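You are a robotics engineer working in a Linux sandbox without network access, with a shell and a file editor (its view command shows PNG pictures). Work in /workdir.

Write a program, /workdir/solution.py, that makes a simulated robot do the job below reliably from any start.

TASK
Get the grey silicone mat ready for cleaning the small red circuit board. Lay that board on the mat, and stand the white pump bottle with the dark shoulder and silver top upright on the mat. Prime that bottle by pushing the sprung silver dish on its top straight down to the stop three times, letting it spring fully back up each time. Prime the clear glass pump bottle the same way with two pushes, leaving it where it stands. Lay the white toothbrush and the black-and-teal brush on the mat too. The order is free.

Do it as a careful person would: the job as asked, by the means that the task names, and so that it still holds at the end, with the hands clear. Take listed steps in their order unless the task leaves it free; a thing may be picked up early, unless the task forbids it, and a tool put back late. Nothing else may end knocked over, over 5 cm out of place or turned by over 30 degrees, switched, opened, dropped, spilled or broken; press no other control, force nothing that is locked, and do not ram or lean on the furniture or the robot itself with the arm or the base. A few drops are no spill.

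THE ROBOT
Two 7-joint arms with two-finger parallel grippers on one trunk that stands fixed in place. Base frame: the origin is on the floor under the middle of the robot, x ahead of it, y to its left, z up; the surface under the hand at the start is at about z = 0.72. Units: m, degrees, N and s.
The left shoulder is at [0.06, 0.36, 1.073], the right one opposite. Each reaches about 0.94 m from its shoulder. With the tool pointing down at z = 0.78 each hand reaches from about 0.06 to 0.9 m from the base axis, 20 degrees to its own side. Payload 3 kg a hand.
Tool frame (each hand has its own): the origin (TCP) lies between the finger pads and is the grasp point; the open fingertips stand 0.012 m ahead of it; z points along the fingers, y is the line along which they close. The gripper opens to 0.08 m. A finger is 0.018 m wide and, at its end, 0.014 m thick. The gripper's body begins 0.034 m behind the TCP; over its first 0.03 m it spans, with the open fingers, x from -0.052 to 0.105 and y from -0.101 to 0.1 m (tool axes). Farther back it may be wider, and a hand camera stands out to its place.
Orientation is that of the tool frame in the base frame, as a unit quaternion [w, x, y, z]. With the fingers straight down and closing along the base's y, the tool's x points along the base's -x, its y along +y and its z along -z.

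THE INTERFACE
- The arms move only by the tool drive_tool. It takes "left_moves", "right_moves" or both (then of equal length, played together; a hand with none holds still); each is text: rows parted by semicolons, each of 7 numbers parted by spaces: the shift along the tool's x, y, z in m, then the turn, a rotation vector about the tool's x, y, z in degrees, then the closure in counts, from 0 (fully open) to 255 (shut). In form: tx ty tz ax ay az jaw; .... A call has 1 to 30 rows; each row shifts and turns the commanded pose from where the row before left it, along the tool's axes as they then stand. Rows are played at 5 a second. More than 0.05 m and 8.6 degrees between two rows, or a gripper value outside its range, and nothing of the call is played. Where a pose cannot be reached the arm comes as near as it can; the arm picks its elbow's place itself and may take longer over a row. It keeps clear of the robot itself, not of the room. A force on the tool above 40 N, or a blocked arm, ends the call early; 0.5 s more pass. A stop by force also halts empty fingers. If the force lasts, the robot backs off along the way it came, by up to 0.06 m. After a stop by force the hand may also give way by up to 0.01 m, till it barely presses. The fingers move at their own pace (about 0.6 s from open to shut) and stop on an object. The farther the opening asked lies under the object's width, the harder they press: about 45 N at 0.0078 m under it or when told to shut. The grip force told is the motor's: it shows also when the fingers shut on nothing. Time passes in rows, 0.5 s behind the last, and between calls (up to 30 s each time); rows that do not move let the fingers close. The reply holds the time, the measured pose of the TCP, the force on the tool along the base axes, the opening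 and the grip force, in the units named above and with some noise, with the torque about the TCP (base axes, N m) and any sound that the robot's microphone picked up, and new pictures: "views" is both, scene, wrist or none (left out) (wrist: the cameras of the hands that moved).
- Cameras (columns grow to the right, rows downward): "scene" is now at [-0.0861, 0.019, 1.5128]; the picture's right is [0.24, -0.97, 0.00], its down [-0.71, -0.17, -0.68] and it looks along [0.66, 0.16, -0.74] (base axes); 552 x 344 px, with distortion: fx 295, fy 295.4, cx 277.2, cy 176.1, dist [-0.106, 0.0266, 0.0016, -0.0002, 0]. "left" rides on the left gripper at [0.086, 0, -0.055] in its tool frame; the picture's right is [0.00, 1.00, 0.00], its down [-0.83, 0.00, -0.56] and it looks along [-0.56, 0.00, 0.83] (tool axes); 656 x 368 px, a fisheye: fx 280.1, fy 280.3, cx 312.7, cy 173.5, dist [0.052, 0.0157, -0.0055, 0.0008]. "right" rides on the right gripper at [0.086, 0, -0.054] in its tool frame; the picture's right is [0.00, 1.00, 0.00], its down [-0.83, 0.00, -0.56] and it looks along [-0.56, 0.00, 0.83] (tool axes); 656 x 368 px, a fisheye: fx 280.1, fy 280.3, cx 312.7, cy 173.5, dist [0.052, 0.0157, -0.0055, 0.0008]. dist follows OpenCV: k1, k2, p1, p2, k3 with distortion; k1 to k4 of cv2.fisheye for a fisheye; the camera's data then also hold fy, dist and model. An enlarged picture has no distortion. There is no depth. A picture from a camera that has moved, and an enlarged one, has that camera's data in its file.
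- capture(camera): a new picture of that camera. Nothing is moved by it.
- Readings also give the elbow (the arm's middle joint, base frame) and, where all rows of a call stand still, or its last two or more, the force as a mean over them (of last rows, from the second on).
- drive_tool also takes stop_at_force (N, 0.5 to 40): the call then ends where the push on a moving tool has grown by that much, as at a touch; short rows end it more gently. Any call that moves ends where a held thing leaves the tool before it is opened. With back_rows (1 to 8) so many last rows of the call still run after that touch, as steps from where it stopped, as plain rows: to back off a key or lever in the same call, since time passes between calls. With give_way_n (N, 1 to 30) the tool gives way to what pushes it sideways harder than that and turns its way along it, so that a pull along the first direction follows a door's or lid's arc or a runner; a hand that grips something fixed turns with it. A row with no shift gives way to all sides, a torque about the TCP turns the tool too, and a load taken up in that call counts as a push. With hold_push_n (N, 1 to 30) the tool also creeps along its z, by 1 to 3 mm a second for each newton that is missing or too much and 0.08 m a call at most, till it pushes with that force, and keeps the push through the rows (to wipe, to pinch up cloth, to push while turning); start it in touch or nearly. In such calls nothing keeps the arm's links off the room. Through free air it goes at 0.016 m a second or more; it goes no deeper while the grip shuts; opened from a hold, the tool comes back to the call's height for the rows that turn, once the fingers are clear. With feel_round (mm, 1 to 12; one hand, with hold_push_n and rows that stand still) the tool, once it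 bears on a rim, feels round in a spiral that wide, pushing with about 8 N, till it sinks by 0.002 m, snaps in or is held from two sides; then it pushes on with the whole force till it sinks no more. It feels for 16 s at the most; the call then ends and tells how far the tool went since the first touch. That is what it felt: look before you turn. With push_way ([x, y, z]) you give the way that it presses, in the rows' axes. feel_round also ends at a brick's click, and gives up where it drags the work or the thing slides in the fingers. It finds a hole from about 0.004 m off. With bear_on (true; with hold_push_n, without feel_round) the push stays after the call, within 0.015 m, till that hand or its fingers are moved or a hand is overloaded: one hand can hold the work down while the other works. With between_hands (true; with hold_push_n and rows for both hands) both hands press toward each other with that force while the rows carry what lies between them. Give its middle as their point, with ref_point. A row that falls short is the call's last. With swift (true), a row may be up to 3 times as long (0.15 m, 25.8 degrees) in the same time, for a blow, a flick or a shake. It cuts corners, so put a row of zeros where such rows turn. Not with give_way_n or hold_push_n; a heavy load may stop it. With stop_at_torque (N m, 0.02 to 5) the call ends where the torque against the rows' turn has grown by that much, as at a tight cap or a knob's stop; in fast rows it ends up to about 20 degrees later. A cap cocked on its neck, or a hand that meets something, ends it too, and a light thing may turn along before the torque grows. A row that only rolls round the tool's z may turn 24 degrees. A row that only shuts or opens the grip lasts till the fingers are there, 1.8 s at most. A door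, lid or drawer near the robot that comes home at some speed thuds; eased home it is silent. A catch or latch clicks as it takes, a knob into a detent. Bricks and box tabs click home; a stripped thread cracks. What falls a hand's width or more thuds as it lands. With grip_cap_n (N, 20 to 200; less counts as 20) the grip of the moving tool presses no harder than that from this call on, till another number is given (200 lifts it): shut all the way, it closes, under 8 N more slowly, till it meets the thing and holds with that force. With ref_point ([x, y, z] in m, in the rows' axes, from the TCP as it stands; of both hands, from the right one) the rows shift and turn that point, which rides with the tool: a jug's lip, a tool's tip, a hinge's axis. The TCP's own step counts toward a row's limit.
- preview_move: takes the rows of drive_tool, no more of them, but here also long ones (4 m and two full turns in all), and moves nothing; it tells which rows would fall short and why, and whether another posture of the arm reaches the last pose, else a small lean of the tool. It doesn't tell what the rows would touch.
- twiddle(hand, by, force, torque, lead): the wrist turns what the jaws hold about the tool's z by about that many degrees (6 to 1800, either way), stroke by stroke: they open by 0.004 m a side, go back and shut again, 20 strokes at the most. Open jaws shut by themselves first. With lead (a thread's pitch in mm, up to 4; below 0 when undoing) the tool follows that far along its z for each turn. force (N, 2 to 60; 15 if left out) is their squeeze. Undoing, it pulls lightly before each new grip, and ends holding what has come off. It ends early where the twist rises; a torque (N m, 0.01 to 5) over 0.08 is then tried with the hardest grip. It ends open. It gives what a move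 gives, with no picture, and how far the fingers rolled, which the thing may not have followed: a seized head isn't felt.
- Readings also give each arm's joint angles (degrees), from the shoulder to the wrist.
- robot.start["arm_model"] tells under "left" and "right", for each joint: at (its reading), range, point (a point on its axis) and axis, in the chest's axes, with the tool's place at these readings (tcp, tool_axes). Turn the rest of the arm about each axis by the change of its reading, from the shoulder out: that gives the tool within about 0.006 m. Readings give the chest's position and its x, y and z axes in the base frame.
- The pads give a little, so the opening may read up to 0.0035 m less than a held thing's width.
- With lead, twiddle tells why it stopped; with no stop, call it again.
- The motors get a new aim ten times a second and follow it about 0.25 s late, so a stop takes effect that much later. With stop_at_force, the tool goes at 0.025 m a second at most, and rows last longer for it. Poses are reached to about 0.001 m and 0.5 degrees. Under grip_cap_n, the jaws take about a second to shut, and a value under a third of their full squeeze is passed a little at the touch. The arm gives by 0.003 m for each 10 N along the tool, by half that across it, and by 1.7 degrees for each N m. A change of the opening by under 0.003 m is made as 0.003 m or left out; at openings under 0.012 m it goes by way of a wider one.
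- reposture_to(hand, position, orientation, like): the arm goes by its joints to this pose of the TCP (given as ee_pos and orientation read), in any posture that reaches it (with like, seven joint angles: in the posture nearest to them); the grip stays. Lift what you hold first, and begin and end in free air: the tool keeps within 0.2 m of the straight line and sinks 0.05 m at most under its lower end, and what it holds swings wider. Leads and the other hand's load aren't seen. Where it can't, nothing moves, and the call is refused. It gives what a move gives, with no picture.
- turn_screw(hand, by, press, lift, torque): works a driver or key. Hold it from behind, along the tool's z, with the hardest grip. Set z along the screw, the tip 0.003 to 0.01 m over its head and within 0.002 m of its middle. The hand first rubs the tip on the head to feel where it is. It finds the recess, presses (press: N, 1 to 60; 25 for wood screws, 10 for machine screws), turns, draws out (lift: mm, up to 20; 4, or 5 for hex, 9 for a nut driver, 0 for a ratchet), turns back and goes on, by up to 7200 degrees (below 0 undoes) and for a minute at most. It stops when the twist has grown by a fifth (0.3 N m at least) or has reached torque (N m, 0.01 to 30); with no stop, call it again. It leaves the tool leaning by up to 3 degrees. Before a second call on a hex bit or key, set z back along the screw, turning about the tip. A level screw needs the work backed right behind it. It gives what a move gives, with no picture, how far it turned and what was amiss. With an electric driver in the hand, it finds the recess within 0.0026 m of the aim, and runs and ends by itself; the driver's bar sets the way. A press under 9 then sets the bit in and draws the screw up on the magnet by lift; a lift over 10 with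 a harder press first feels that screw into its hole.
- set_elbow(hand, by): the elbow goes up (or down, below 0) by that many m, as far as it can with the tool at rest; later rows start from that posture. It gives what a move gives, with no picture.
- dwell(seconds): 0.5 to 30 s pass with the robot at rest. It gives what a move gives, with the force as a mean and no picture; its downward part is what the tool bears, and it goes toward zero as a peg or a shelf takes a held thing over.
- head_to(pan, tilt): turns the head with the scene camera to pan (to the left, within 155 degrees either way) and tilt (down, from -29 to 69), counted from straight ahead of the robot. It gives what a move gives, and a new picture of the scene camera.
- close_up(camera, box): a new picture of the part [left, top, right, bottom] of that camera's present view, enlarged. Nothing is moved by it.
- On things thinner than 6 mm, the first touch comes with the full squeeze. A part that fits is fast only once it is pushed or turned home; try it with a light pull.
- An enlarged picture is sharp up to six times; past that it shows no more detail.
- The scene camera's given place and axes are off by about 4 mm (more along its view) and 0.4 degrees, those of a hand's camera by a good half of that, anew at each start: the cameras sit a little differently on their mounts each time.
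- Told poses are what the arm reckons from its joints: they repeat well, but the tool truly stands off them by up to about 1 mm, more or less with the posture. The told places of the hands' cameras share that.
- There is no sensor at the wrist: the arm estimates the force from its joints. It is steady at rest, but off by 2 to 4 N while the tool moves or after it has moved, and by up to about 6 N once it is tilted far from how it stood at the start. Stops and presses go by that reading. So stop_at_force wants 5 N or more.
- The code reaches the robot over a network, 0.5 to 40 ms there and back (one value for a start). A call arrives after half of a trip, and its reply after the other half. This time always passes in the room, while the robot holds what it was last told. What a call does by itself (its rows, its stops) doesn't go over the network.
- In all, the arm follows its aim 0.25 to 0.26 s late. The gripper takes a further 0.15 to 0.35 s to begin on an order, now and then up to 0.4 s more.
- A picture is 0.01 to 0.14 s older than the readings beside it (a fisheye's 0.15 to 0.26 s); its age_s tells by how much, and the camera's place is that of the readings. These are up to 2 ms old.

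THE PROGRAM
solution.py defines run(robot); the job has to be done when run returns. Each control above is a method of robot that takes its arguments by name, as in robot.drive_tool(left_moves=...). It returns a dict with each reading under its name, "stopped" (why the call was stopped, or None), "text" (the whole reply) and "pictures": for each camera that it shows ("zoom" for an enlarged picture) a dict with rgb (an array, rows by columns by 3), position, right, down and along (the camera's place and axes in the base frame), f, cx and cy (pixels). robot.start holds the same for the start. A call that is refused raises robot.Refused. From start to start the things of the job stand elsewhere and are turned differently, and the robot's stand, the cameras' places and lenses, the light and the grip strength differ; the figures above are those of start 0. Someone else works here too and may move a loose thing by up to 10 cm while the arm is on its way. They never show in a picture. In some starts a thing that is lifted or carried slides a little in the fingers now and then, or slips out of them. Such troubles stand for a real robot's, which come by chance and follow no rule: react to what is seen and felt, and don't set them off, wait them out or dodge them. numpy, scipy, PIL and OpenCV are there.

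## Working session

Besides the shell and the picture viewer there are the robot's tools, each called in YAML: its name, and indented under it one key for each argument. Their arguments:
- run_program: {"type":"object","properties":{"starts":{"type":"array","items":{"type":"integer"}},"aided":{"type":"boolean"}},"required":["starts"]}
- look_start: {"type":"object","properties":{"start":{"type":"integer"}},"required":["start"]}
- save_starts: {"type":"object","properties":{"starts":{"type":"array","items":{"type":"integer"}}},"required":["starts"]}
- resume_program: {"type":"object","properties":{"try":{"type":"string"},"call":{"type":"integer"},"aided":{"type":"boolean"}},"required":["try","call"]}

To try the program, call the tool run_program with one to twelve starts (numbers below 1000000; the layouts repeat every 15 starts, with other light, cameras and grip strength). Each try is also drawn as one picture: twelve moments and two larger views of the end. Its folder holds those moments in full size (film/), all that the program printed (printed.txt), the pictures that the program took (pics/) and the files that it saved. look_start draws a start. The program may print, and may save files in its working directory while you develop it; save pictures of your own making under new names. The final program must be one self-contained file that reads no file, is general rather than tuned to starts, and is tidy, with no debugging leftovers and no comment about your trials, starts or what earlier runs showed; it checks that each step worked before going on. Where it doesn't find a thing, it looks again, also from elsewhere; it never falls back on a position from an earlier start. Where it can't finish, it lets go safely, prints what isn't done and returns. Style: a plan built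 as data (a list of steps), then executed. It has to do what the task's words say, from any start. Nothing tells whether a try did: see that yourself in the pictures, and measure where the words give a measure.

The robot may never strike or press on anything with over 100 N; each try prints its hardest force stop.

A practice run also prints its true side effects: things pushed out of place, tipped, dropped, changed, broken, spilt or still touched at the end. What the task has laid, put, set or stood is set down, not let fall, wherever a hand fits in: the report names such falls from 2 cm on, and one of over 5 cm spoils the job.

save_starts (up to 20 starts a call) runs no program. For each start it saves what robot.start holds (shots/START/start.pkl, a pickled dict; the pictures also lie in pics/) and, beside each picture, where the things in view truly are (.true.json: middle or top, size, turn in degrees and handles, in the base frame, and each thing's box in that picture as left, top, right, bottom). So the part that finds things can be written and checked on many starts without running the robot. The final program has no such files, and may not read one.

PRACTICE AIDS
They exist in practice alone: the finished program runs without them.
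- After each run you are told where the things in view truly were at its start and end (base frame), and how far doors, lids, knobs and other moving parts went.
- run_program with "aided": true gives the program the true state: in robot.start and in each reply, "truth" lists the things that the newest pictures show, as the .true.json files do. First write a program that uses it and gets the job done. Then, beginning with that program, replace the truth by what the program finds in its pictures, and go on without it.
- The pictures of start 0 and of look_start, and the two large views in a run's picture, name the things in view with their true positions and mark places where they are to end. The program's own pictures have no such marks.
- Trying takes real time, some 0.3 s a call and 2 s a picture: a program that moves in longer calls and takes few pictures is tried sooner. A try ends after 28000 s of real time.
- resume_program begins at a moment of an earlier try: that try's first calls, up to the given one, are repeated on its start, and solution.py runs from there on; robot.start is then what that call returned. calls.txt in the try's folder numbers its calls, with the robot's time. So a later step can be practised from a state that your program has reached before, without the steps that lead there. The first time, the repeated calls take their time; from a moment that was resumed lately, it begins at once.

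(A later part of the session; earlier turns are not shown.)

View /tmp/v.png

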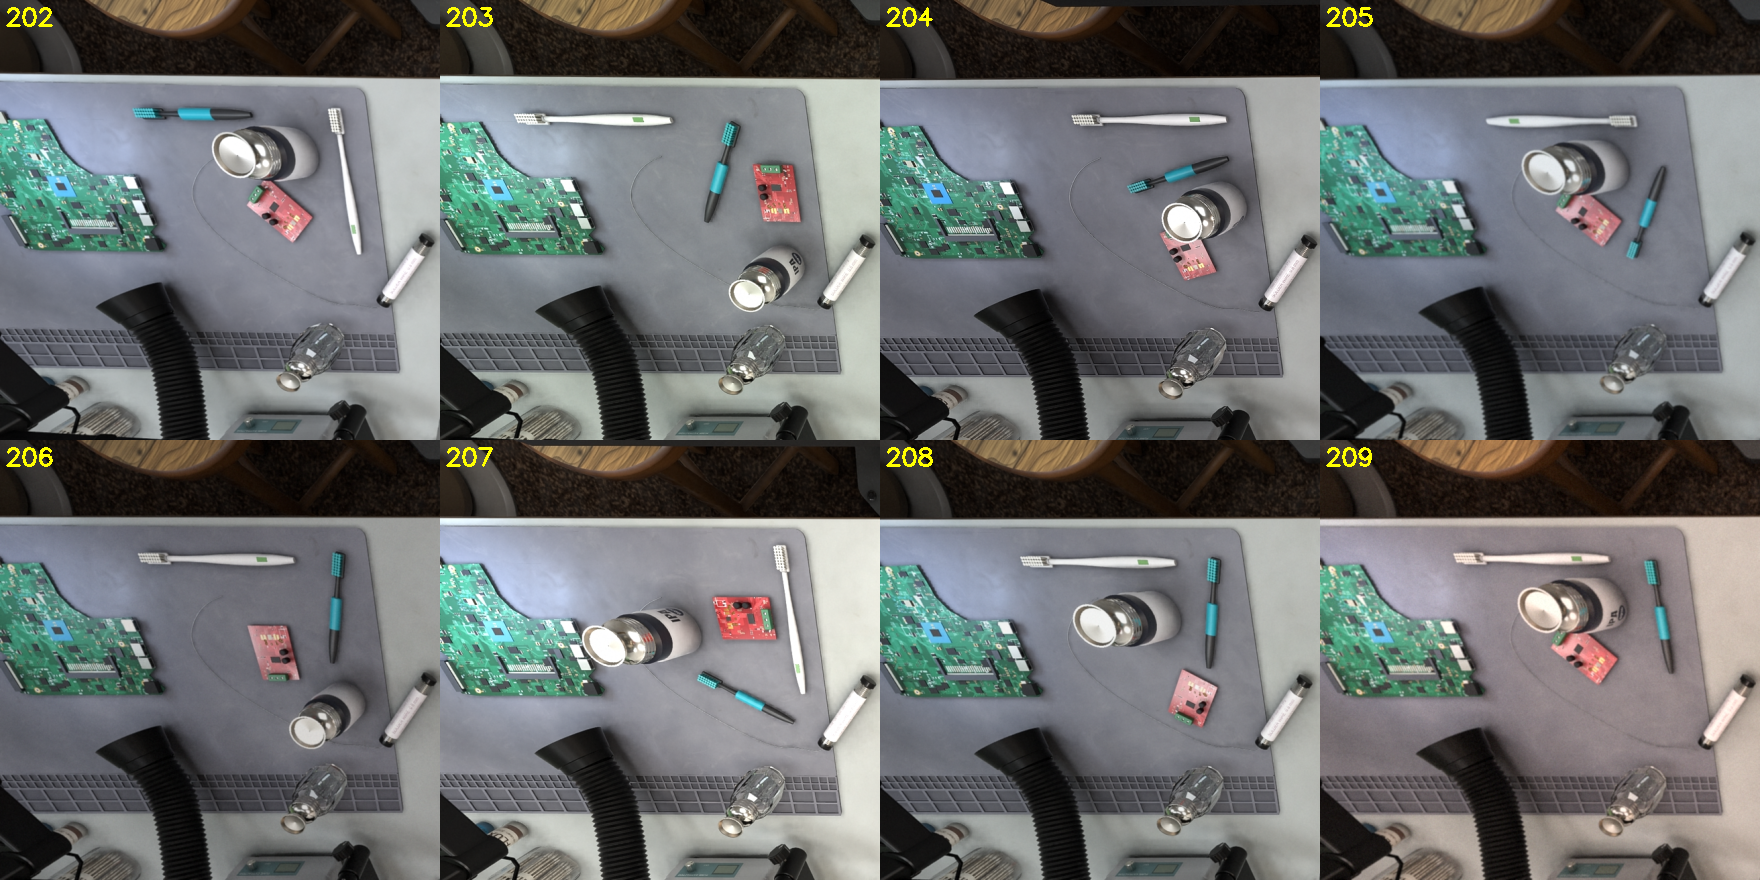

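View /workdir/runs/017_start207/film.png

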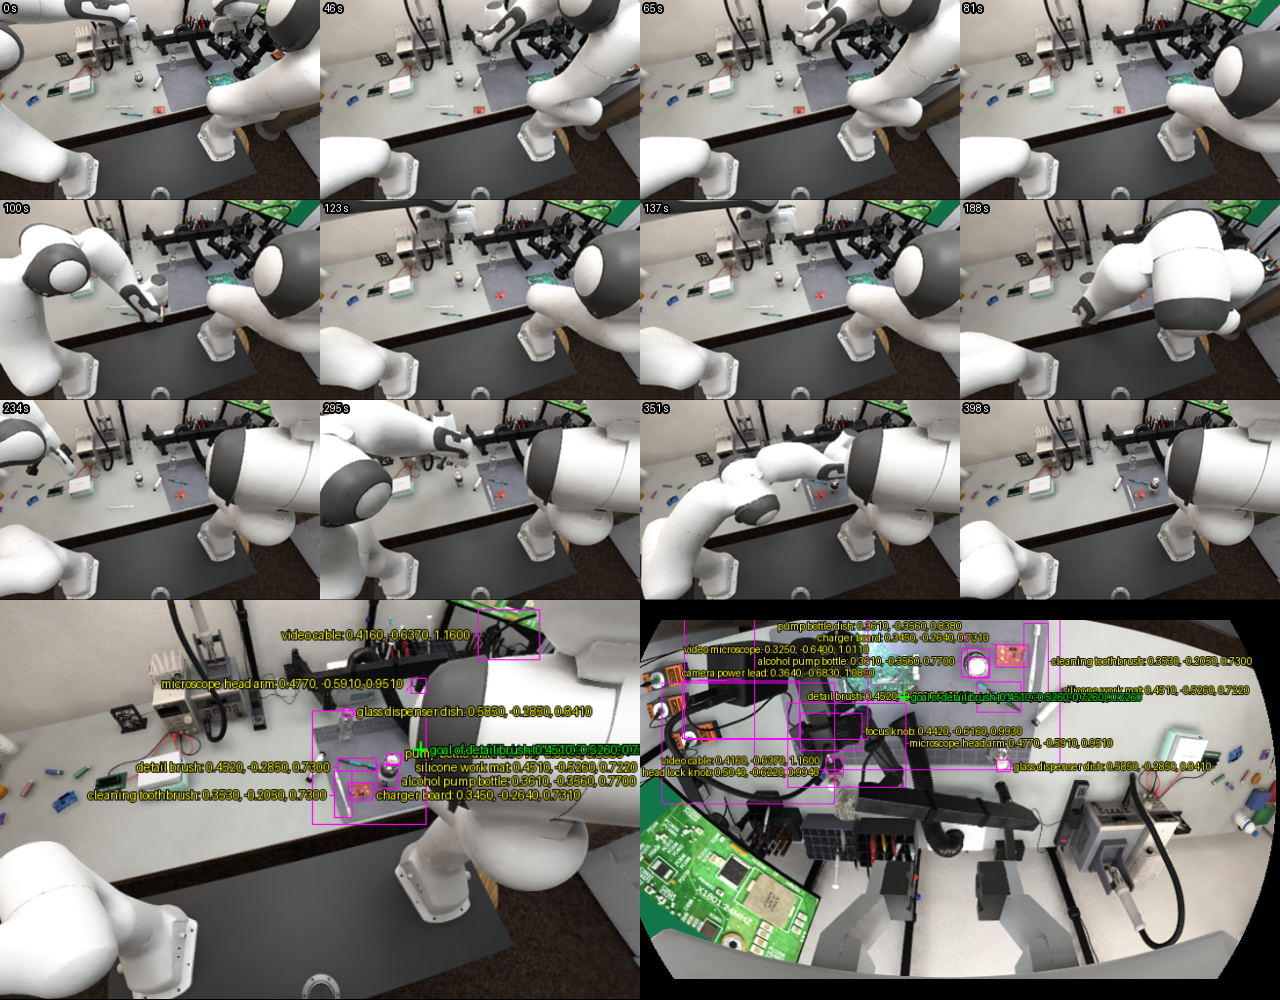

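run_program:
  starts: [210,211,212,213,214,215,216,219,222,234,237,252]
  aided: false

```text
start 210: the program ran to its end; ended at 342 s after 143 calls; force stops 0; side effects: none; picture: runs/018_start210/film.png
truly, at the start (base frame, m): charger board middle [0.622, 0.072, 0.728], turned 85.0 degrees; silicone work mat middle [0.701, -0.376, 0.722], turned -90.0 degrees; alcohol pump bottle middle [0.749, 0.141, 0.766], turned -47.0 degrees; pump bottle dish middle [0.749, 0.141, 0.835], slid to -0.0 (shut 0.0, open 0.006); glass dispenser dish middle [0.835, -0.135, 0.841], slid to -0.0 (shut 0.0, open 0.006); cleaning toothbrush middle [0.552, 0.415, 0.727], turned 76.0 degrees; detail brush middle [0.738, 0.293, 0.727], turned 128.0 degrees; video cable middle [0.661, -0.482, 1.161]; video microscope middle [0.571, -0.484, 1.011], slid to -0.0 (shut -0.02, open 0.02); focus knob middle [0.688, -0.461, 0.993], turned to -0.3 degrees (shut -180.0, open 180.0); camera power lead middle [0.609, -0.527, 1.089]; microscope head arm middle [0.723, -0.436, 0.951], turned to -0.0 degrees (shut -35.0, open 35.0); zoom ring middle [0.563, -0.479, 0.943], turned to 0.0 degrees (shut 0.0, open 120.0); ring light lead middle [0.641, -0.444, 0.902]; head lock knob middle [0.75, -0.467, 0.994], turned to 0.0 degrees (shut 0.0, open 180.0); microscope boom link middle [0.825, -0.387, 0.95], turned to -0.0 degrees (shut -18.0, open 4.0)
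truly, at the end (base frame, m): charger board middle [0.641, -0.174, 0.731], turned 44.0 degrees; silicone work mat middle [0.701, -0.376, 0.722], turned -90.0 degrees; alcohol pump bottle middle [0.583, -0.134, 0.77], turned -47.0 degrees; pump bottle dish middle [0.583, -0.134, 0.838], slid to -0.0 (shut 0.0, open 0.006); glass dispenser dish middle [0.835, -0.135, 0.841], slid to -0.0 (shut 0.0, open 0.006); cleaning toothbrush middle [0.613, -0.074, 0.73], turned 0.0 degrees; detail brush middle [0.531, -0.193, 0.73], turned 90.0 degrees; video cable middle [0.661, -0.482, 1.161]; camera power lead middle [0.609, -0.527, 1.089]; video microscope middle [0.571, -0.484, 1.011], slid to -0.0 (shut -0.02, open 0.02)
truly, parts that move: pump bottle dish slides from 0 (shut) to 6 (open) mm: -0 at the start, -0 to 6 on the way, -0 at the end; glass dispenser dish slides from 0 (shut) to 6 (open) mm: -0 at the start, -0 to 6 on the way, -0 at the end; video microscope slides from -20 (shut) to 20 (open) mm: -0 at the start, -0 to -0 on the way, -0 at the end; focus knob turns from -180 (shut) to 180 (open) degrees: -0.3 at the start, -0.3 to -0.3 on the way, -0.3 at the end; microscope head arm turns from -35 (shut) to 35 (open) degrees: -0 at the start, -0 to -0 on the way, -0 at the end; zoom ring turns from 0 (shut) to 120 (open) degrees: 0 at the start, 0 to 0 on the way, 0 at the end; head lock knob turns from 0 (shut) to 180 (open) degrees: 0 at the start, 0 to 0 on the way, 0 at the end; microscope boom link turns from -18 (shut) to 4 (open) degrees: -0 at the start, -0 to -0 on the way, -0 at the end
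Now: push the dish of the glass pump bottle 2 time(s) with the right hand.
Now: put the red circuit board at (0.64, -0.17) with the right hand.
Now: put the black-and-teal brush at (0.53, -0.19) with the left hand.
Now: put the white toothbrush at (0.61, -0.07) with the left hand.
Now: put the white pump bottle at (0.58, -0.13) with the left hand.
Now: push the dish of the white pump bottle 3 time(s) with the right hand.
The mat is ready.

start 211: the program ran to its end; ended at 337 s after 140 calls; force stops 0; side effects: none; picture: runs/018_start211/film.png
truly, at the start (base frame, m): charger board middle [0.559, 0.011, 0.728], turned -8.0 degrees; silicone work mat middle [0.651, -0.426, 0.722], turned -90.0 degrees; alcohol pump bottle middle [0.748, 0.104, 0.766], turned -127.0 degrees; pump bottle dish middle [0.748, 0.104, 0.835], slid to -0.0 (shut 0.0, open 0.006); glass dispenser dish middle [0.785, -0.185, 0.841], slid to -0.0 (shut 0.0, open 0.006); cleaning toothbrush middle [0.638, 0.123, 0.727], turned 85.0 degrees; detail brush middle [0.629, 0.284, 0.727], turned 147.0 degrees; focus knob middle [0.638, -0.511, 0.993], turned to -0.3 degrees (shut -180.0, open 180.0); microscope head arm middle [0.673, -0.486, 0.951], turned to -0.0 degrees (shut -35.0, open 35.0); ring light lead middle [0.59, -0.494, 0.902]; video microscope middle [0.521, -0.534, 1.011], slid to -0.0 (shut -0.02, open 0.02); zoom ring middle [0.513, -0.529, 0.943], turned to 0.0 degrees (shut 0.0, open 120.0); head lock knob middle [0.7, -0.517, 0.994], turned to 0.0 degrees (shut 0.0, open 180.0); microscope boom link middle [0.775, -0.437, 0.95], turned to -0.0 degrees (shut -18.0, open 4.0); video cable middle [0.611, -0.532, 1.161]; camera power lead middle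 [0.559, -0.577, 1.089]
truly, at the end (base frame, m): charger board middle [0.584, -0.164, 0.731], turned -15.0 degrees; silicone work mat middle [0.651, -0.426, 0.722], turned -90.0 degrees; alcohol pump bottle middle [0.533, -0.222, 0.77], turned -127.0 degrees; pump bottle dish middle [0.533, -0.222, 0.838], slid to -0.0 (shut 0.0, open 0.006); glass dispenser dish middle [0.785, -0.185, 0.841], slid to -0.0 (shut 0.0, open 0.006); cleaning toothbrush middle [0.625, -0.115, 0.73], turned 180.0 degrees; detail brush middle [0.485, -0.222, 0.73], turned 90.0 degrees; video cable middle [0.611, -0.532, 1.161]; camera power lead middle [0.559, -0.577, 1.089]; video microscope middle [0.521, -0.534, 1.011], slid to -0.0 (shut -0.02, open 0.02); zoom ring middle [0.513, -0.529, 0.943], turned to 0.0 degrees (shut 0.0, open 120.0)
truly, parts that move: pump bottle dish slides from 0 (shut) to 6 (open) mm: -0 at the start, -0 to 6 on the way, -0 at the end; glass dispenser dish slides from 0 (shut) to 6 (open) mm: -0 at the start, -0 to 6 on the way, -0 at the end; focus knob turns from -180 (shut) to 180 (open) degrees: -0.3 at the start, -0.3 to -0.3 on the way, -0.3 at the end; microscope head arm turns from -35 (shut) to 35 (open) degrees: -0 at the start, -0 to -0 on the way, -0 at the end; video microscope slides from -20 (shut) to 20 (open) mm: -0 at the start, -0 to -0 on the way, -0 at the end; zoom ring turns from 0 (shut) to 120 (open) degrees: 0 at the start, 0 to 0 on the way, 0 at the end; head lock knob turns from 0 (shut) to 180 (open) degrees: 0 at the start, 0 to 0 on the way, 0 at the end; microscope boom link turns from -18 (shut) to 4 (open) degrees: -0 at the start, -0 to -0 on the way, -0 at the end
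Now: push the dish of the glass pump bottle 2 time(s) with the right hand.
Now: put the red circuit board at (0.58, -0.16) with the left hand.
Now: put the black-and-teal brush at (0.48, -0.22) with the left hand.
Now: put the white pump bottle at (0.53, -0.22) with the left hand.
Now: put the white toothbrush at (0.63, -0.11) with the left hand.
Now: push the dish of the white pump bottle 3 time(s) with the right hand.
The mat is ready.

start 212: the program ran to its end; ended at 352 s after 148 calls; force stops 0; side effects: none; picture: runs/018_start212/film.png
truly, at the start (base frame, m): charger board middle [0.471, -0.075, 0.728], turned 166.0 degrees; silicone work mat middle [0.601, -0.476, 0.722], turned -90.0 degrees; alcohol pump bottle middle [0.709, 0.028, 0.766], turned 16.0 degrees; pump bottle dish middle [0.709, 0.028, 0.835], slid to -0.0 (shut 0.0, open 0.006); glass dispenser dish middle [0.735, -0.235, 0.841], slid to -0.0 (shut 0.0, open 0.006); cleaning toothbrush middle [0.434, 0.219, 0.727], turned 107.0 degrees; detail brush middle [0.556, 0.067, 0.727], turned -143.0 degrees; video microscope middle [0.471, -0.584, 1.011], slid to -0.0 (shut -0.02, open 0.02); focus knob middle [0.588, -0.561, 0.993], turned to -0.3 degrees (shut -180.0, open 180.0); zoom ring middle [0.463, -0.579, 0.943], turned to 0.0 degrees (shut 0.0, open 120.0); ring light lead middle [0.541, -0.544, 0.902]; microscope head arm middle [0.623, -0.536, 0.951], turned to -0.0 degrees (shut -35.0, open 35.0); video cable middle [0.562, -0.582, 1.161]; camera power lead middle [0.51, -0.627, 1.089]; head lock knob middle [0.65, -0.567, 0.994], turned to 0.0 degrees (shut 0.0, open 180.0); microscope boom link middle [0.726, -0.487, 0.95], turned to -0.0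 degrees (shut -18.0, open 4.0)
truly, at the end (base frame, m): charger board middle [0.565, -0.319, 0.731], turned 45.0 degrees; silicone work mat middle [0.601, -0.476, 0.722], turned -90.0 degrees; alcohol pump bottle middle [0.446, -0.275, 0.77], turned -13.0 degrees; pump bottle dish middle [0.446, -0.275, 0.838], slid to -0.0 (shut 0.0, open 0.006); glass dispenser dish middle [0.735, -0.234, 0.841], slid to -0.0 (shut 0.0, open 0.006); cleaning toothbrush middle [0.504, -0.195, 0.73], turned 15.0 degrees; detail brush middle [0.556, -0.266, 0.73], turned -150.0 degrees; video cable middle [0.562, -0.582, 1.161]; camera power lead middle [0.51, -0.627, 1.089]; video microscope middle [0.471, -0.584, 1.011], slid to -0.0 (shut -0.02, open 0.02); focus knob middle [0.588, -0.561, 0.993], turned to -0.3 degrees (shut -180.0, open 180.0); zoom ring middle [0.463, -0.579, 0.943], turned to 0.0 degrees (shut 0.0, open 120.0)
truly, parts that move: pump bottle dish slides from 0 (shut) to 6 (open) mm: -0 at the start, -0 to 6 on the way, -0 at the end; glass dispenser dish slides from 0 (shut) to 6 (open) mm: -0 at the start, -0 to 6 on the way, -0 at the end; video microscope slides from -20 (shut) to 20 (open) mm: -0 at the start, -0 to -0 on the way, -0 at the end; focus knob turns from -180 (shut) to 180 (open) degrees: -0.3 at the start, -0.3 to -0.3 on the way, -0.3 at the end; zoom ring turns from 0 (shut) to 120 (open) degrees: 0 at the start, 0 to 0 on the way, 0 at the end; microscope head arm turns from -35 (shut) to 35 (open) degrees: -0 at the start, -0 to -0 on the way, -0 at the end; head lock knob turns from 0 (shut) to 180 (open) degrees: 0 at the start, 0 to 0 on the way, 0 at the end; microscope boom link turns from -18 (shut) to 4 (open) degrees: -0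 at the start, -0 to -0 on the way, -0 at the end
Now: push the dish of the glass pump bottle 2 time(s) with the right hand.
Now: put the black-and-teal brush at (0.56, -0.26) with the right hand.
Now: put the white toothbrush at (0.51, -0.19) with the right hand.
Now: put the white pump bottle at (0.45, -0.27) with the left hand.
Now: put the red circuit board at (0.55, -0.32) with the right hand.
Planning anew: there is no room for the red circuit board at its goal.
Now: put the red circuit board at (0.57, -0.32) with the right hand.
Now: push the dish of the white pump bottle 3 time(s) with the left hand.
The mat is ready.

start 213: the program ran to its end; ended at 341 s after 143 calls; force stops 0; side effects: none; picture: runs/018_start213/film.png
truly, at the start (base frame, m): charger board middle [0.375, 0.025, 0.728], turned -34.0 degrees; silicone work mat middle [0.551, -0.526, 0.722], turned -90.0 degrees; alcohol pump bottle middle [0.624, 0.049, 0.766], turned 179.0 degrees; pump bottle dish middle [0.624, 0.049, 0.835], slid to -0.0 (shut 0.0, open 0.006); glass dispenser dish middle [0.685, -0.285, 0.841], slid to -0.0 (shut 0.0, open 0.006); cleaning toothbrush middle [0.457, 0.292, 0.727], turned 73.0 degrees; detail brush middle [0.587, 0.154, 0.727], turned -21.0 degrees; focus knob middle [0.538, -0.611, 0.993], turned to -0.3 degrees (shut -180.0, open 180.0); microscope head arm middle [0.573, -0.586, 0.951], turned to -0.0 degrees (shut -35.0, open 35.0); air hose middle [0.852, 0.149, 0.986]; microscope boom link middle [0.676, -0.537, 0.95], turned to -0.0 degrees (shut -18.0, open 4.0); video microscope middle [0.421, -0.634, 1.011], slid to -0.0 (shut -0.02, open 0.02); head lock knob middle [0.6, -0.617, 0.994], turned to 0.0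 degrees (shut 0.0, open 180.0); ring light lead middle [0.491, -0.594, 0.902]; video cable middle [0.512, -0.632, 1.161]; zoom ring middle [0.413, -0.629, 0.943], turned to 0.0 degrees (shut 0.0, open 120.0)
truly, at the end (base frame, m): charger board middle [0.398, -0.235, 0.731], turned -91.0 degrees; silicone work mat middle [0.551, -0.526, 0.722], turned -90.0 degrees; alcohol pump bottle middle [0.477, -0.356, 0.77], turned 148.0 degrees; pump bottle dish middle [0.477, -0.356, 0.838], slid to -0.0 (shut 0.0, open 0.006); glass dispenser dish middle [0.685, -0.284, 0.841], slid to -0.0 (shut 0.0, open 0.006); cleaning toothbrush middle [0.456, -0.294, 0.73], turned 14.0 degrees; detail brush middle [0.508, -0.208, 0.73], turned -1.0 degrees; video cable middle [0.512, -0.632, 1.161]; camera power lead middle [0.46, -0.677, 1.089]; video microscope middle [0.421, -0.634, 1.011], slid to -0.0 (shut -0.02, open 0.02); focus knob middle [0.538, -0.611, 0.993], turned to -0.3 degrees (shut -180.0, open 180.0)
truly, parts that move: pump bottle dish slides from 0 (shut) to 6 (open) mm: -0 at the start, -0 to 6 on the way, -0 at the end; glass dispenser dish slides from 0 (shut) to 6 (open) mm: -0 at the start, -0 to 6 on the way, -0 at the end; focus knob turns from -180 (shut) to 180 (open) degrees: -0.3 at the start, -0.3 to -0.3 on the way, -0.3 at the end; microscope head arm turns from -35 (shut) to 35 (open) degrees: -0 at the start, -0 to -0 on the way, -0 at the end; microscope boom link turns from -18 (shut) to 4 (open) degrees: -0 at the start, -0 to -0 on the way, -0 at the end; video microscope slides from -20 (shut) to 20 (open) mm: -0 at the start, -0 to -0 on the way, -0 at the end; head lock knob turns from 0 (shut) to 180 (open) degrees: 0 at the start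, 0 to 0 on the way, 0 at the end; zoom ring turns from 0 (shut) to 120 (open) degrees: 0 at the start, 0 to 0 on the way, 0 at the end
Now: push the dish of the glass pump bottle 2 time(s) with the right hand.
Now: put the white toothbrush at (0.46, -0.30) with the right hand.
Now: put the red circuit board at (0.40, -0.24) with the left hand.
Now: put the white pump bottle at (0.48, -0.36) with the right hand.
Now: put the black-and-teal brush at (0.51, -0.21) with the left hand.
Now: push the dish of the white pump bottle 3 time(s) with the right hand.
The mat is ready.

start 214: the program ran to its end; ended at 335 s after 141 calls; force stops 0; side effects: none; picture: runs/018_start214/film.png
truly, at the start (base frame, m): charger board middle [0.579, 0.048, 0.728], turned -173.0 degrees; silicone work mat middle [0.701, -0.476, 0.722], turned -90.0 degrees; alcohol pump bottle middle [0.79, 0.086, 0.766], turned -80.0 degrees; pump bottle dish middle [0.79, 0.086, 0.835], slid to -0.0 (shut 0.0, open 0.006); glass dispenser dish middle [0.835, -0.235, 0.841], slid to -0.0 (shut 0.0, open 0.006); cleaning toothbrush middle [0.562, 0.208, 0.727], turned -100.0 degrees; detail brush middle [0.666, 0.275, 0.727], turned 20.0 degrees; focus knob middle [0.688, -0.561, 0.993], turned to -0.3 degrees (shut -180.0, open 180.0); microscope head arm middle [0.723, -0.536, 0.951], turned to -0.0 degrees (shut -35.0, open 35.0); video microscope middle [0.571, -0.584, 1.011], slid to -0.0 (shut -0.02, open 0.02); ring light lead middle [0.641, -0.544, 0.902]; video cable middle [0.662, -0.582, 1.161]; zoom ring middle [0.563, -0.579, 0.943], turned to 0.0 degrees (shut 0.0, open 120.0); head lock knob middle [0.75, -0.567, 0.994], turned to 0.0 degrees (shut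 0.0, open 180.0); pump bottle pump cap middle [0.79, 0.086, 0.811], turned -80.0 degrees; camera power lead middle [0.61, -0.627, 1.089]
truly, at the end (base frame, m): charger board middle [0.637, -0.264, 0.731], turned -165.0 degrees; silicone work mat middle [0.701, -0.476, 0.722], turned -90.0 degrees; alcohol pump bottle middle [0.549, -0.223, 0.77], turned -81.0 degrees; pump bottle dish middle [0.549, -0.223, 0.838], slid to -0.0 (shut 0.0, open 0.006); glass dispenser dish middle [0.835, -0.234, 0.841], slid to -0.0 (shut 0.0, open 0.006); cleaning toothbrush middle [0.529, -0.362, 0.73], turned -91.0 degrees; detail brush middle [0.59, -0.164, 0.73], turned -1.0 degrees; video cable middle [0.662, -0.582, 1.161]; camera power lead middle [0.61, -0.627, 1.089]; video microscope middle [0.571, -0.584, 1.011], slid to -0.0 (shut -0.02, open 0.02)
truly, parts that move: pump bottle dish slides from 0 (shut) to 6 (open) mm: -0 at the start, -0 to 6 on the way, -0 at the end; glass dispenser dish slides from 0 (shut) to 6 (open) mm: -0 at the start, -0 to 6 on the way, -0 at the end; focus knob turns from -180 (shut) to 180 (open) degrees: -0.3 at the start, -0.3 to -0.3 on the way, -0.3 at the end; microscope head arm turns from -35 (shut) to 35 (open) degrees: -0 at the start, -0 to -0 on the way, -0 at the end; video microscope slides from -20 (shut) to 20 (open) mm: -0 at the start, -0 to -0 on the way, -0 at the end; zoom ring turns from 0 (shut) to 120 (open) degrees: 0 at the start, 0 to 0 on the way, 0 at the end; head lock knob turns from 0 (shut) to 180 (open) degrees: 0 at the start, 0 to 0 on the way, 0 at the end; microscope boom turns from -4 (shut) to 18 (open) degrees: 0 at the start, 0 to 0 on the way, 0 at the end
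Now: push the dish of the glass pump bottle 2 time(s) with the right hand.
Now: put the red circuit board at (0.64, -0.26) with the right hand.
Now: put the white toothbrush at (0.53, -0.36) with the right hand.
Now: put the black-and-teal brush at (0.59, -0.16) with the left hand.
Now: put the white pump bottle at (0.55, -0.22) with the left hand.
Now: push the dish of the white pump bottle 3 time(s) with the right hand.
The mat is ready.

start 215: the program ran to its end; ended at 333 s after 141 calls; force stops 0; side effects: none; picture: runs/018_start215/film.png
truly, at the start (base frame, m): charger board middle [0.514, -0.08, 0.728], turned 95.0 degrees; silicone work mat middle [0.601, -0.476, 0.722], turned -90.0 degrees; alcohol pump bottle middle [0.696, 0.111, 0.766], turned -81.0 degrees; pump bottle dish middle [0.696, 0.111, 0.835], slid to -0.0 (shut 0.0, open 0.006); glass dispenser dish middle [0.735, -0.235, 0.841], slid to -0.0 (shut 0.0, open 0.006); cleaning toothbrush middle [0.413, 0.254, 0.727], turned -105.0 degrees; detail brush middle [0.554, 0.263, 0.727], turned 151.0 degrees; video cable middle [0.562, -0.582, 1.161]; video microscope middle [0.471, -0.584, 1.011], slid to -0.0 (shut -0.02, open 0.02); focus knob middle [0.588, -0.561, 0.993], turned to -0.3 degrees (shut -180.0, open 180.0); microscope head arm middle [0.623, -0.536, 0.951], turned to -0.0 degrees (shut -35.0, open 35.0); zoom ring middle [0.463, -0.579, 0.943], turned to 0.0 degrees (shut 0.0, open 120.0); camera power lead middle [0.51, -0.627, 1.089]; ring light lead middle [0.541, -0.544, 0.902]; head lock knob middle [0.65, -0.567, 0.994], turned to 0.0 degrees (shut 0.0, open 180.0); pump bottle pump cap middle [0.696, 0.111, 0.811], turned -81.0 degrees
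truly, at the end (base frame, m): charger board middle [0.612, -0.198, 0.731], turned 13.0 degrees; silicone work mat middle [0.601, -0.476, 0.722], turned -90.0 degrees; alcohol pump bottle middle [0.541, -0.307, 0.77], turned -112.0 degrees; pump bottle dish middle [0.541, -0.307, 0.838], slid to -0.0 (shut 0.0, open 0.006); glass dispenser dish middle [0.735, -0.235, 0.841], slid to -0.0 (shut 0.0, open 0.006); cleaning toothbrush middle [0.434, -0.3, 0.73], turned -90.0 degrees; detail brush middle [0.523, -0.226, 0.73], turned 149.0 degrees; video cable middle [0.562, -0.582, 1.161]; camera power lead middle [0.51, -0.627, 1.089]; video microscope middle [0.471, -0.584, 1.011], slid to -0.0 (shut -0.02, open 0.02); focus knob middle [0.588, -0.561, 0.993], turned to -0.3 degrees (shut -180.0, open 180.0)
truly, parts that move: pump bottle dish slides from 0 (shut) to 6 (open) mm: -0 at the start, -0 to 6 on the way, -0 at the end; glass dispenser dish slides from 0 (shut) to 6 (open) mm: -0 at the start, -0 to 6 on the way, -0 at the end; video microscope slides from -20 (shut) to 20 (open) mm: -0 at the start, -0 to -0 on the way, -0 at the end; focus knob turns from -180 (shut) to 180 (open) degrees: -0.3 at the start, -0.3 to -0.3 on the way, -0.3 at the end; microscope head arm turns from -35 (shut) to 35 (open) degrees: -0 at the start, -0 to -0 on the way, -0 at the end; zoom ring turns from 0 (shut) to 120 (open) degrees: 0 at the start, 0 to 0 on the way, 0 at the end; head lock knob turns from 0 (shut) to 180 (open) degrees: 0 at the start, 0 to 0 on the way, 0 at the end; microscope boom turns from -4 (shut) to 18 (open) degrees: 0 at the start, 0 to 0 on the way, 0 at the end
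Now: push the dish of the glass pump bottle 2 time(s) with the right hand.
Now: put the black-and-teal brush at (0.52, -0.23) with the left hand.
Now: put the white toothbrush at (0.43, -0.30) with the right hand.
Now: put the white pump bottle at (0.54, -0.31) with the right hand.
Now: put the red circuit board at (0.61, -0.20) with the right hand.
Now: push the dish of the white pump bottle 3 time(s) with the right hand.
The mat is ready.

start 216: the program ran to its end; ended at 388 s after 159 calls; force stops 0; side effects: none; picture: runs/018_start216/film.png
truly, at the start (base frame, m): charger board middle [0.581, 0.22, 0.728], turned 95.0 degrees; silicone work mat middle [0.751, -0.326, 0.722], turned -90.0 degrees; alcohol pump bottle middle [0.821, 0.272, 0.766], turned 0.0 degrees; pump bottle dish middle [0.821, 0.272, 0.835], slid to -0.0 (shut 0.0, open 0.006); glass dispenser dish middle [0.885, -0.085, 0.841], slid to -0.0 (shut 0.0, open 0.006); cleaning toothbrush middle [0.781, 0.397, 0.727], turned -10.0 degrees; detail brush middle [0.732, 0.192, 0.727], turned 99.0 degrees; video cable middle [0.712, -0.432, 1.161]; video microscope middle [0.621, -0.434, 1.011], slid to -0.0 (shut -0.02, open 0.02); focus knob middle [0.738, -0.411, 0.993], turned to -0.3 degrees (shut -180.0, open 180.0); camera power lead middle [0.66, -0.477, 1.089]; microscope head arm middle [0.773, -0.386, 0.951], turned to -0.0 degrees (shut -35.0, open 35.0); zoom ring middle [0.613, -0.429, 0.943], turned to 0.0 degrees (shut 0.0, open 120.0); head lock knob middle [0.8, -0.417, 0.994], turned to 0.0 degrees (shut 0.0, open 180.0); ring light lead middle [0.691, -0.394, 0.902]; microscope boom link middle [0.876, -0.337, 0.95], turned to -0.0 degrees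 (shut -18.0, open 4.0)
truly, at the end (base frame, m): charger board middle [0.61, -0.044, 0.731], turned 105.0 degrees; silicone work mat middle [0.751, -0.326, 0.722], turned -90.0 degrees; alcohol pump bottle middle [0.661, -0.122, 0.77], turned 0.0 degrees; pump bottle dish middle [0.661, -0.122, 0.838], slid to -0.0 (shut 0.0, open 0.006); glass dispenser dish middle [0.885, -0.084, 0.841], slid to -0.0 (shut 0.0, open 0.006); cleaning toothbrush middle [0.71, -0.081, 0.73], turned -91.0 degrees; detail brush middle [0.579, -0.172, 0.73], turned 90.0 degrees; video cable middle [0.712, -0.432, 1.161]; camera power lead middle [0.66, -0.477, 1.089]; video microscope middle [0.621, -0.434, 1.011], slid to -0.0 (shut -0.02, open 0.02)
truly, parts that move: pump bottle dish slides from 0 (shut) to 6 (open) mm: -0 at the start, -0 to 6 on the way, -0 at the end; glass dispenser dish slides from 0 (shut) to 6 (open) mm: -0 at the start, -0 to 6 on the way, -0 at the end; video microscope slides from -20 (shut) to 20 (open) mm: -0 at the start, -0 to -0 on the way, -0 at the end; focus knob turns from -180 (shut) to 180 (open) degrees: -0.3 at the start, -0.3 to -0.3 on the way, -0.3 at the end; microscope head arm turns from -35 (shut) to 35 (open) degrees: -0 at the start, -0 to -0 on the way, -0 at the end; zoom ring turns from 0 (shut) to 120 (open) degrees: 0 at the start, 0 to 0 on the way, 0 at the end; head lock knob turns from 0 (shut) to 180 (open) degrees: 0 at the start, 0 to 0 on the way, 0 at the end; microscope boom link turns from -18 (shut) to 4 (open) degrees: -0 at the start, -0 to -0 on the way, -0 at the end
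Now: push the dish of the glass pump bottle 2 time(s) with the right hand.
Now: put the black-and-teal brush at (0.58, -0.17) with the left hand.
Now: put the red circuit board at (0.66, -0.06) with the left hand.
Planning anew: the fingers didn't close on the red circuit board.
Now: put the red circuit board at (0.61, -0.04) with the left hand.
Now: put the white pump bottle at (0.66, -0.12) with the left hand.
Now: put the white toothbrush at (0.71, -0.08) with the left hand.
Now: push the dish of the white pump bottle 3 time(s) with the right hand.
The mat is ready.

start 219: the program ran to its end; ended at 376 s after 157 calls; force stops 0; side effects: none; picture: runs/018_start219/film.png
truly, at the start (base frame, m): charger board middle [0.381, 0.03, 0.728], turned 87.0 degrees; silicone work mat middle [0.451, -0.626, 0.722], turned -90.0 degrees; alcohol pump bottle middle [0.564, -0.124, 0.766], turned -164.0 degrees; pump bottle dish middle [0.564, -0.124, 0.835], slid to -0.0 (shut 0.0, open 0.006); glass dispenser dish middle [0.585, -0.385, 0.841], slid to -0.0 (shut 0.0, open 0.006); cleaning toothbrush middle [0.477, 0.039, 0.727], turned -64.0 degrees; detail brush middle [0.275, -0.042, 0.727], turned -80.0 degrees; air hose middle [0.752, 0.049, 0.986]; pump bottle pump cap middle [0.564, -0.124, 0.811], turned -164.0 degrees; microscope boom link middle [0.576, -0.637, 0.95], turned to -0.0 degrees (shut -18.0, open 4.0); microscope head arm middle [0.473, -0.686, 0.951], turned to -0.0 degrees (shut -35.0, open 35.0); focus knob middle [0.438, -0.711, 0.993], turned to -0.3 degrees (shut -180.0, open 180.0); microscope boom middle [0.661, -0.472, 0.92], turned to 0.0 degrees (shut -4.0, open 18.0); head lock knob middle [0.5, -0.717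, 0.994], turned to 0.0 degrees (shut 0.0, open 180.0); video cable middle [0.412, -0.732, 1.161]; ring light lead middle [0.391, -0.694, 0.902]
truly, at the end (base frame, m): charger board middle [0.413, -0.413, 0.731], turned 15.0 degrees; silicone work mat middle [0.451, -0.626, 0.722], turned -90.0 degrees; alcohol pump bottle middle [0.344, -0.371, 0.77], turned -164.0 degrees; pump bottle dish middle [0.344, -0.371, 0.838], slid to -0.0 (shut 0.0, open 0.006); glass dispenser dish middle [0.585, -0.384, 0.841], slid to -0.0 (shut 0.0, open 0.006); cleaning toothbrush middle [0.413, -0.332, 0.73], turned -15.0 degrees; detail brush middle [0.287, -0.369, 0.73], turned -91.0 degrees; video cable middle [0.412, -0.732, 1.161]; camera power lead middle [0.36, -0.777, 1.089]
truly, parts that move: pump bottle dish slides from 0 (shut) to 6 (open) mm: -0 at the start, -0 to 6 on the way, -0 at the end; glass dispenser dish slides from 0 (shut) to 6 (open) mm: -0 at the start, -0 to 6 on the way, -0 at the end; microscope boom link turns from -18 (shut) to 4 (open) degrees: -0 at the start, -0 to -0 on the way, -0 at the end; microscope head arm turns from -35 (shut) to 35 (open) degrees: -0 at the start, -0 to -0 on the way, -0 at the end; focus knob turns from -180 (shut) to 180 (open) degrees: -0.3 at the start, -0.3 to -0.3 on the way, -0.3 at the end; microscope boom turns from -4 (shut) to 18 (open) degrees: 0 at the start, 0 to 0 on the way, 0 at the end; head lock knob turns from 0 (shut) to 180 (open) degrees: 0 at the start, 0 to 0 on the way, 0 at the end; air up key slides from 0 (shut) to 2 (open) mm: -0 at the start, -0 to -0 on the way, -0 at the end
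Now: push the dish of the glass pump bottle 2 time(s) with the right hand.
Now: put the black-and-teal brush at (0.29, -0.37) with the left hand.
Now: put the red circuit board at (0.45, -0.37) with the right hand.
Planning anew: the fingers didn't close on the red circuit board.
Now: put the red circuit board at (0.42, -0.41) with the right hand.
Now: put the white toothbrush at (0.42, -0.33) with the left hand.
Now: put the white pump bottle at (0.35, -0.37) with the left hand.
Now: push the dish of the white pump bottle 3 time(s) with the left hand.
The mat is ready.

start 222: the program ran to its end; ended at 327 s after 141 calls; force stops 0; side effects: none; picture: runs/018_start222/film.png
truly, at the start (base frame, m): charger board middle [0.279, -0.107, 0.728], turned -101.0 degrees; silicone work mat middle [0.451, -0.526, 0.722], turned -90.0 degrees; alcohol pump bottle middle [0.502, -0.03, 0.766], turned -57.0 degrees; pump bottle dish middle [0.502, -0.03, 0.835], slid to -0.0 (shut 0.0, open 0.006); glass dispenser dish middle [0.585, -0.285, 0.841], slid to -0.0 (shut 0.0, open 0.006); cleaning toothbrush middle [0.361, 0.123, 0.727], turned 78.0 degrees; detail brush middle [0.292, 0.062, 0.727], turned -110.0 degrees; video cable middle [0.412, -0.632, 1.161]; focus knob middle [0.438, -0.611, 0.993], turned to -0.3 degrees (shut -180.0, open 180.0); microscope head arm middle [0.473, -0.586, 0.951], turned to -0.0 degrees (shut -35.0, open 35.0); head lock knob middle [0.5, -0.617, 0.994], turned to 0.0 degrees (shut 0.0, open 180.0); microscope boom link middle [0.576, -0.537, 0.95], turned to -0.0 degrees (shut -18.0, open 4.0); video microscope middle [0.321, -0.634, 1.011], slid to -0.0 (shut -0.02, open 0.02); camera power lead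 middle [0.36, -0.677, 1.089]; ring light lead middle [0.391, -0.594, 0.902]; zoom ring middle [0.313, -0.629, 0.943], turned to 0.0 degrees (shut 0.0, open 120.0)
truly, at the end (base frame, m): charger board middle [0.385, -0.299, 0.731], turned -90.0 degrees; silicone work mat middle [0.451, -0.526, 0.722], turned -90.0 degrees; alcohol pump bottle middle [0.456, -0.282, 0.77], turned -57.0 degrees; pump bottle dish middle [0.456, -0.282, 0.838], slid to -0.0 (shut 0.0, open 0.006); glass dispenser dish middle [0.585, -0.285, 0.841], slid to -0.0 (shut 0.0, open 0.006); cleaning toothbrush middle [0.406, -0.22, 0.73], turned -180.0 degrees; detail brush middle [0.285, -0.27, 0.73], turned -90.0 degrees; video cable middle [0.412, -0.632, 1.161]; camera power lead middle [0.36, -0.677, 1.089]; video microscope middle [0.321, -0.634, 1.011], slid to -0.0 (shut -0.02, open 0.02); focus knob middle [0.438, -0.611, 0.993], turned to -0.3 degrees (shut -180.0, open 180.0); head lock knob middle [0.5, -0.617, 0.994], turned to 0.0 degrees (shut 0.0, open 180.0); microscope head arm middle [0.473, -0.586, 0.951], turned to -0.0 degrees (shut -35.0, open 35.0)
truly, parts that move: pump bottle dish slides from 0 (shut) to 6 (open) mm: -0 at the start, -0 to 6 on the way, -0 at the end; glass dispenser dish slides from 0 (shut) to 6 (open) mm: -0 at the start, -0 to 6 on the way, -0 at the end; focus knob turns from -180 (shut) to 180 (open) degrees: -0.3 at the start, -0.3 to -0.3 on the way, -0.3 at the end; microscope head arm turns from -35 (shut) to 35 (open) degrees: -0 at the start, -0 to -0 on the way, -0 at the end; head lock knob turns from 0 (shut) to 180 (open) degrees: 0 at the start, 0 to 0 on the way, 0 at the end; microscope boom link turns from -18 (shut)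 to 4 (open) degrees: -0 at the start, -0 to -0 on the way, -0 at the end; video microscope slides from -20 (shut) to 20 (open) mm: -0 at the start, -0 to -0 on the way, -0 at the end; zoom ring turns from 0 (shut) to 120 (open) degrees: 0 at the start, 0 to 0 on the way, 0 at the end
Now: push the dish of the glass pump bottle 2 time(s) with the right hand.
Now: put the red circuit board at (0.38, -0.30) with the left hand.
Now: put the black-and-teal brush at (0.29, -0.27) with the left hand.
Now: put the white toothbrush at (0.41, -0.22) with the left hand.
Now: put the white pump bottle at (0.46, -0.28) with the left hand.
Now: push the dish of the white pump bottle 3 time(s) with the left hand.
The mat is ready.

start 234: the program ran to its end; ended at 571 s after 238 calls; force stops 0; side effects: none; picture: runs/018_start234/film.png
truly, at the start (base frame, m): charger board middle [0.381, 0.03, 0.728], turned 87.0 degrees; silicone work mat middle [0.451, -0.626, 0.722], turned -90.0 degrees; alcohol pump bottle middle [0.564, -0.124, 0.766], turned -164.0 degrees; pump bottle dish middle [0.564, -0.124, 0.835], slid to -0.0 (shut 0.0, open 0.006); glass dispenser dish middle [0.585, -0.385, 0.841], slid to -0.0 (shut 0.0, open 0.006); cleaning toothbrush middle [0.477, 0.039, 0.727], turned -64.0 degrees; detail brush middle [0.275, -0.042, 0.727], turned -80.0 degrees; focus knob middle [0.438, -0.711, 0.993], turned to -0.3 degrees (shut -180.0, open 180.0); microscope head arm middle [0.473, -0.686, 0.951], turned to -0.0 degrees (shut -35.0, open 35.0); video microscope middle [0.321, -0.734, 1.011], slid to -0.0 (shut -0.02, open 0.02); ring light lead middle [0.391, -0.694, 0.902]; head lock knob middle [0.5, -0.717, 0.994], turned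 to 0.0 degrees (shut 0.0, open 180.0); zoom ring middle [0.313, -0.729, 0.943], turned to 0.0 degrees (shut 0.0, open 120.0); video cable middle [0.412, -0.732, 1.161]; microscope boom link middle [0.576, -0.637, 0.95], turned to -0.0 degrees (shut -18.0, open 4.0); camera power lead middle [0.36, -0.777, 1.089]
truly, at the end (base frame, m): charger board middle [0.356, -0.333, 0.731], turned 89.0 degrees; silicone work mat middle [0.451, -0.626, 0.722], turned -90.0 degrees; alcohol pump bottle middle [0.418, -0.453, 0.77], turned 136.0 degrees; pump bottle dish middle [0.418, -0.453, 0.838], slid to -0.0 (shut 0.0, open 0.006); glass dispenser dish middle [0.585, -0.384, 0.841], slid to -0.0 (shut 0.0, open 0.006); cleaning toothbrush middle [0.41, -0.37, 0.73], turned -135.0 degrees; detail brush middle [0.43, -0.397, 0.73], turned -151.0 degrees; video cable middle [0.412, -0.732, 1.161]; camera power lead middle [0.36, -0.777, 1.089]
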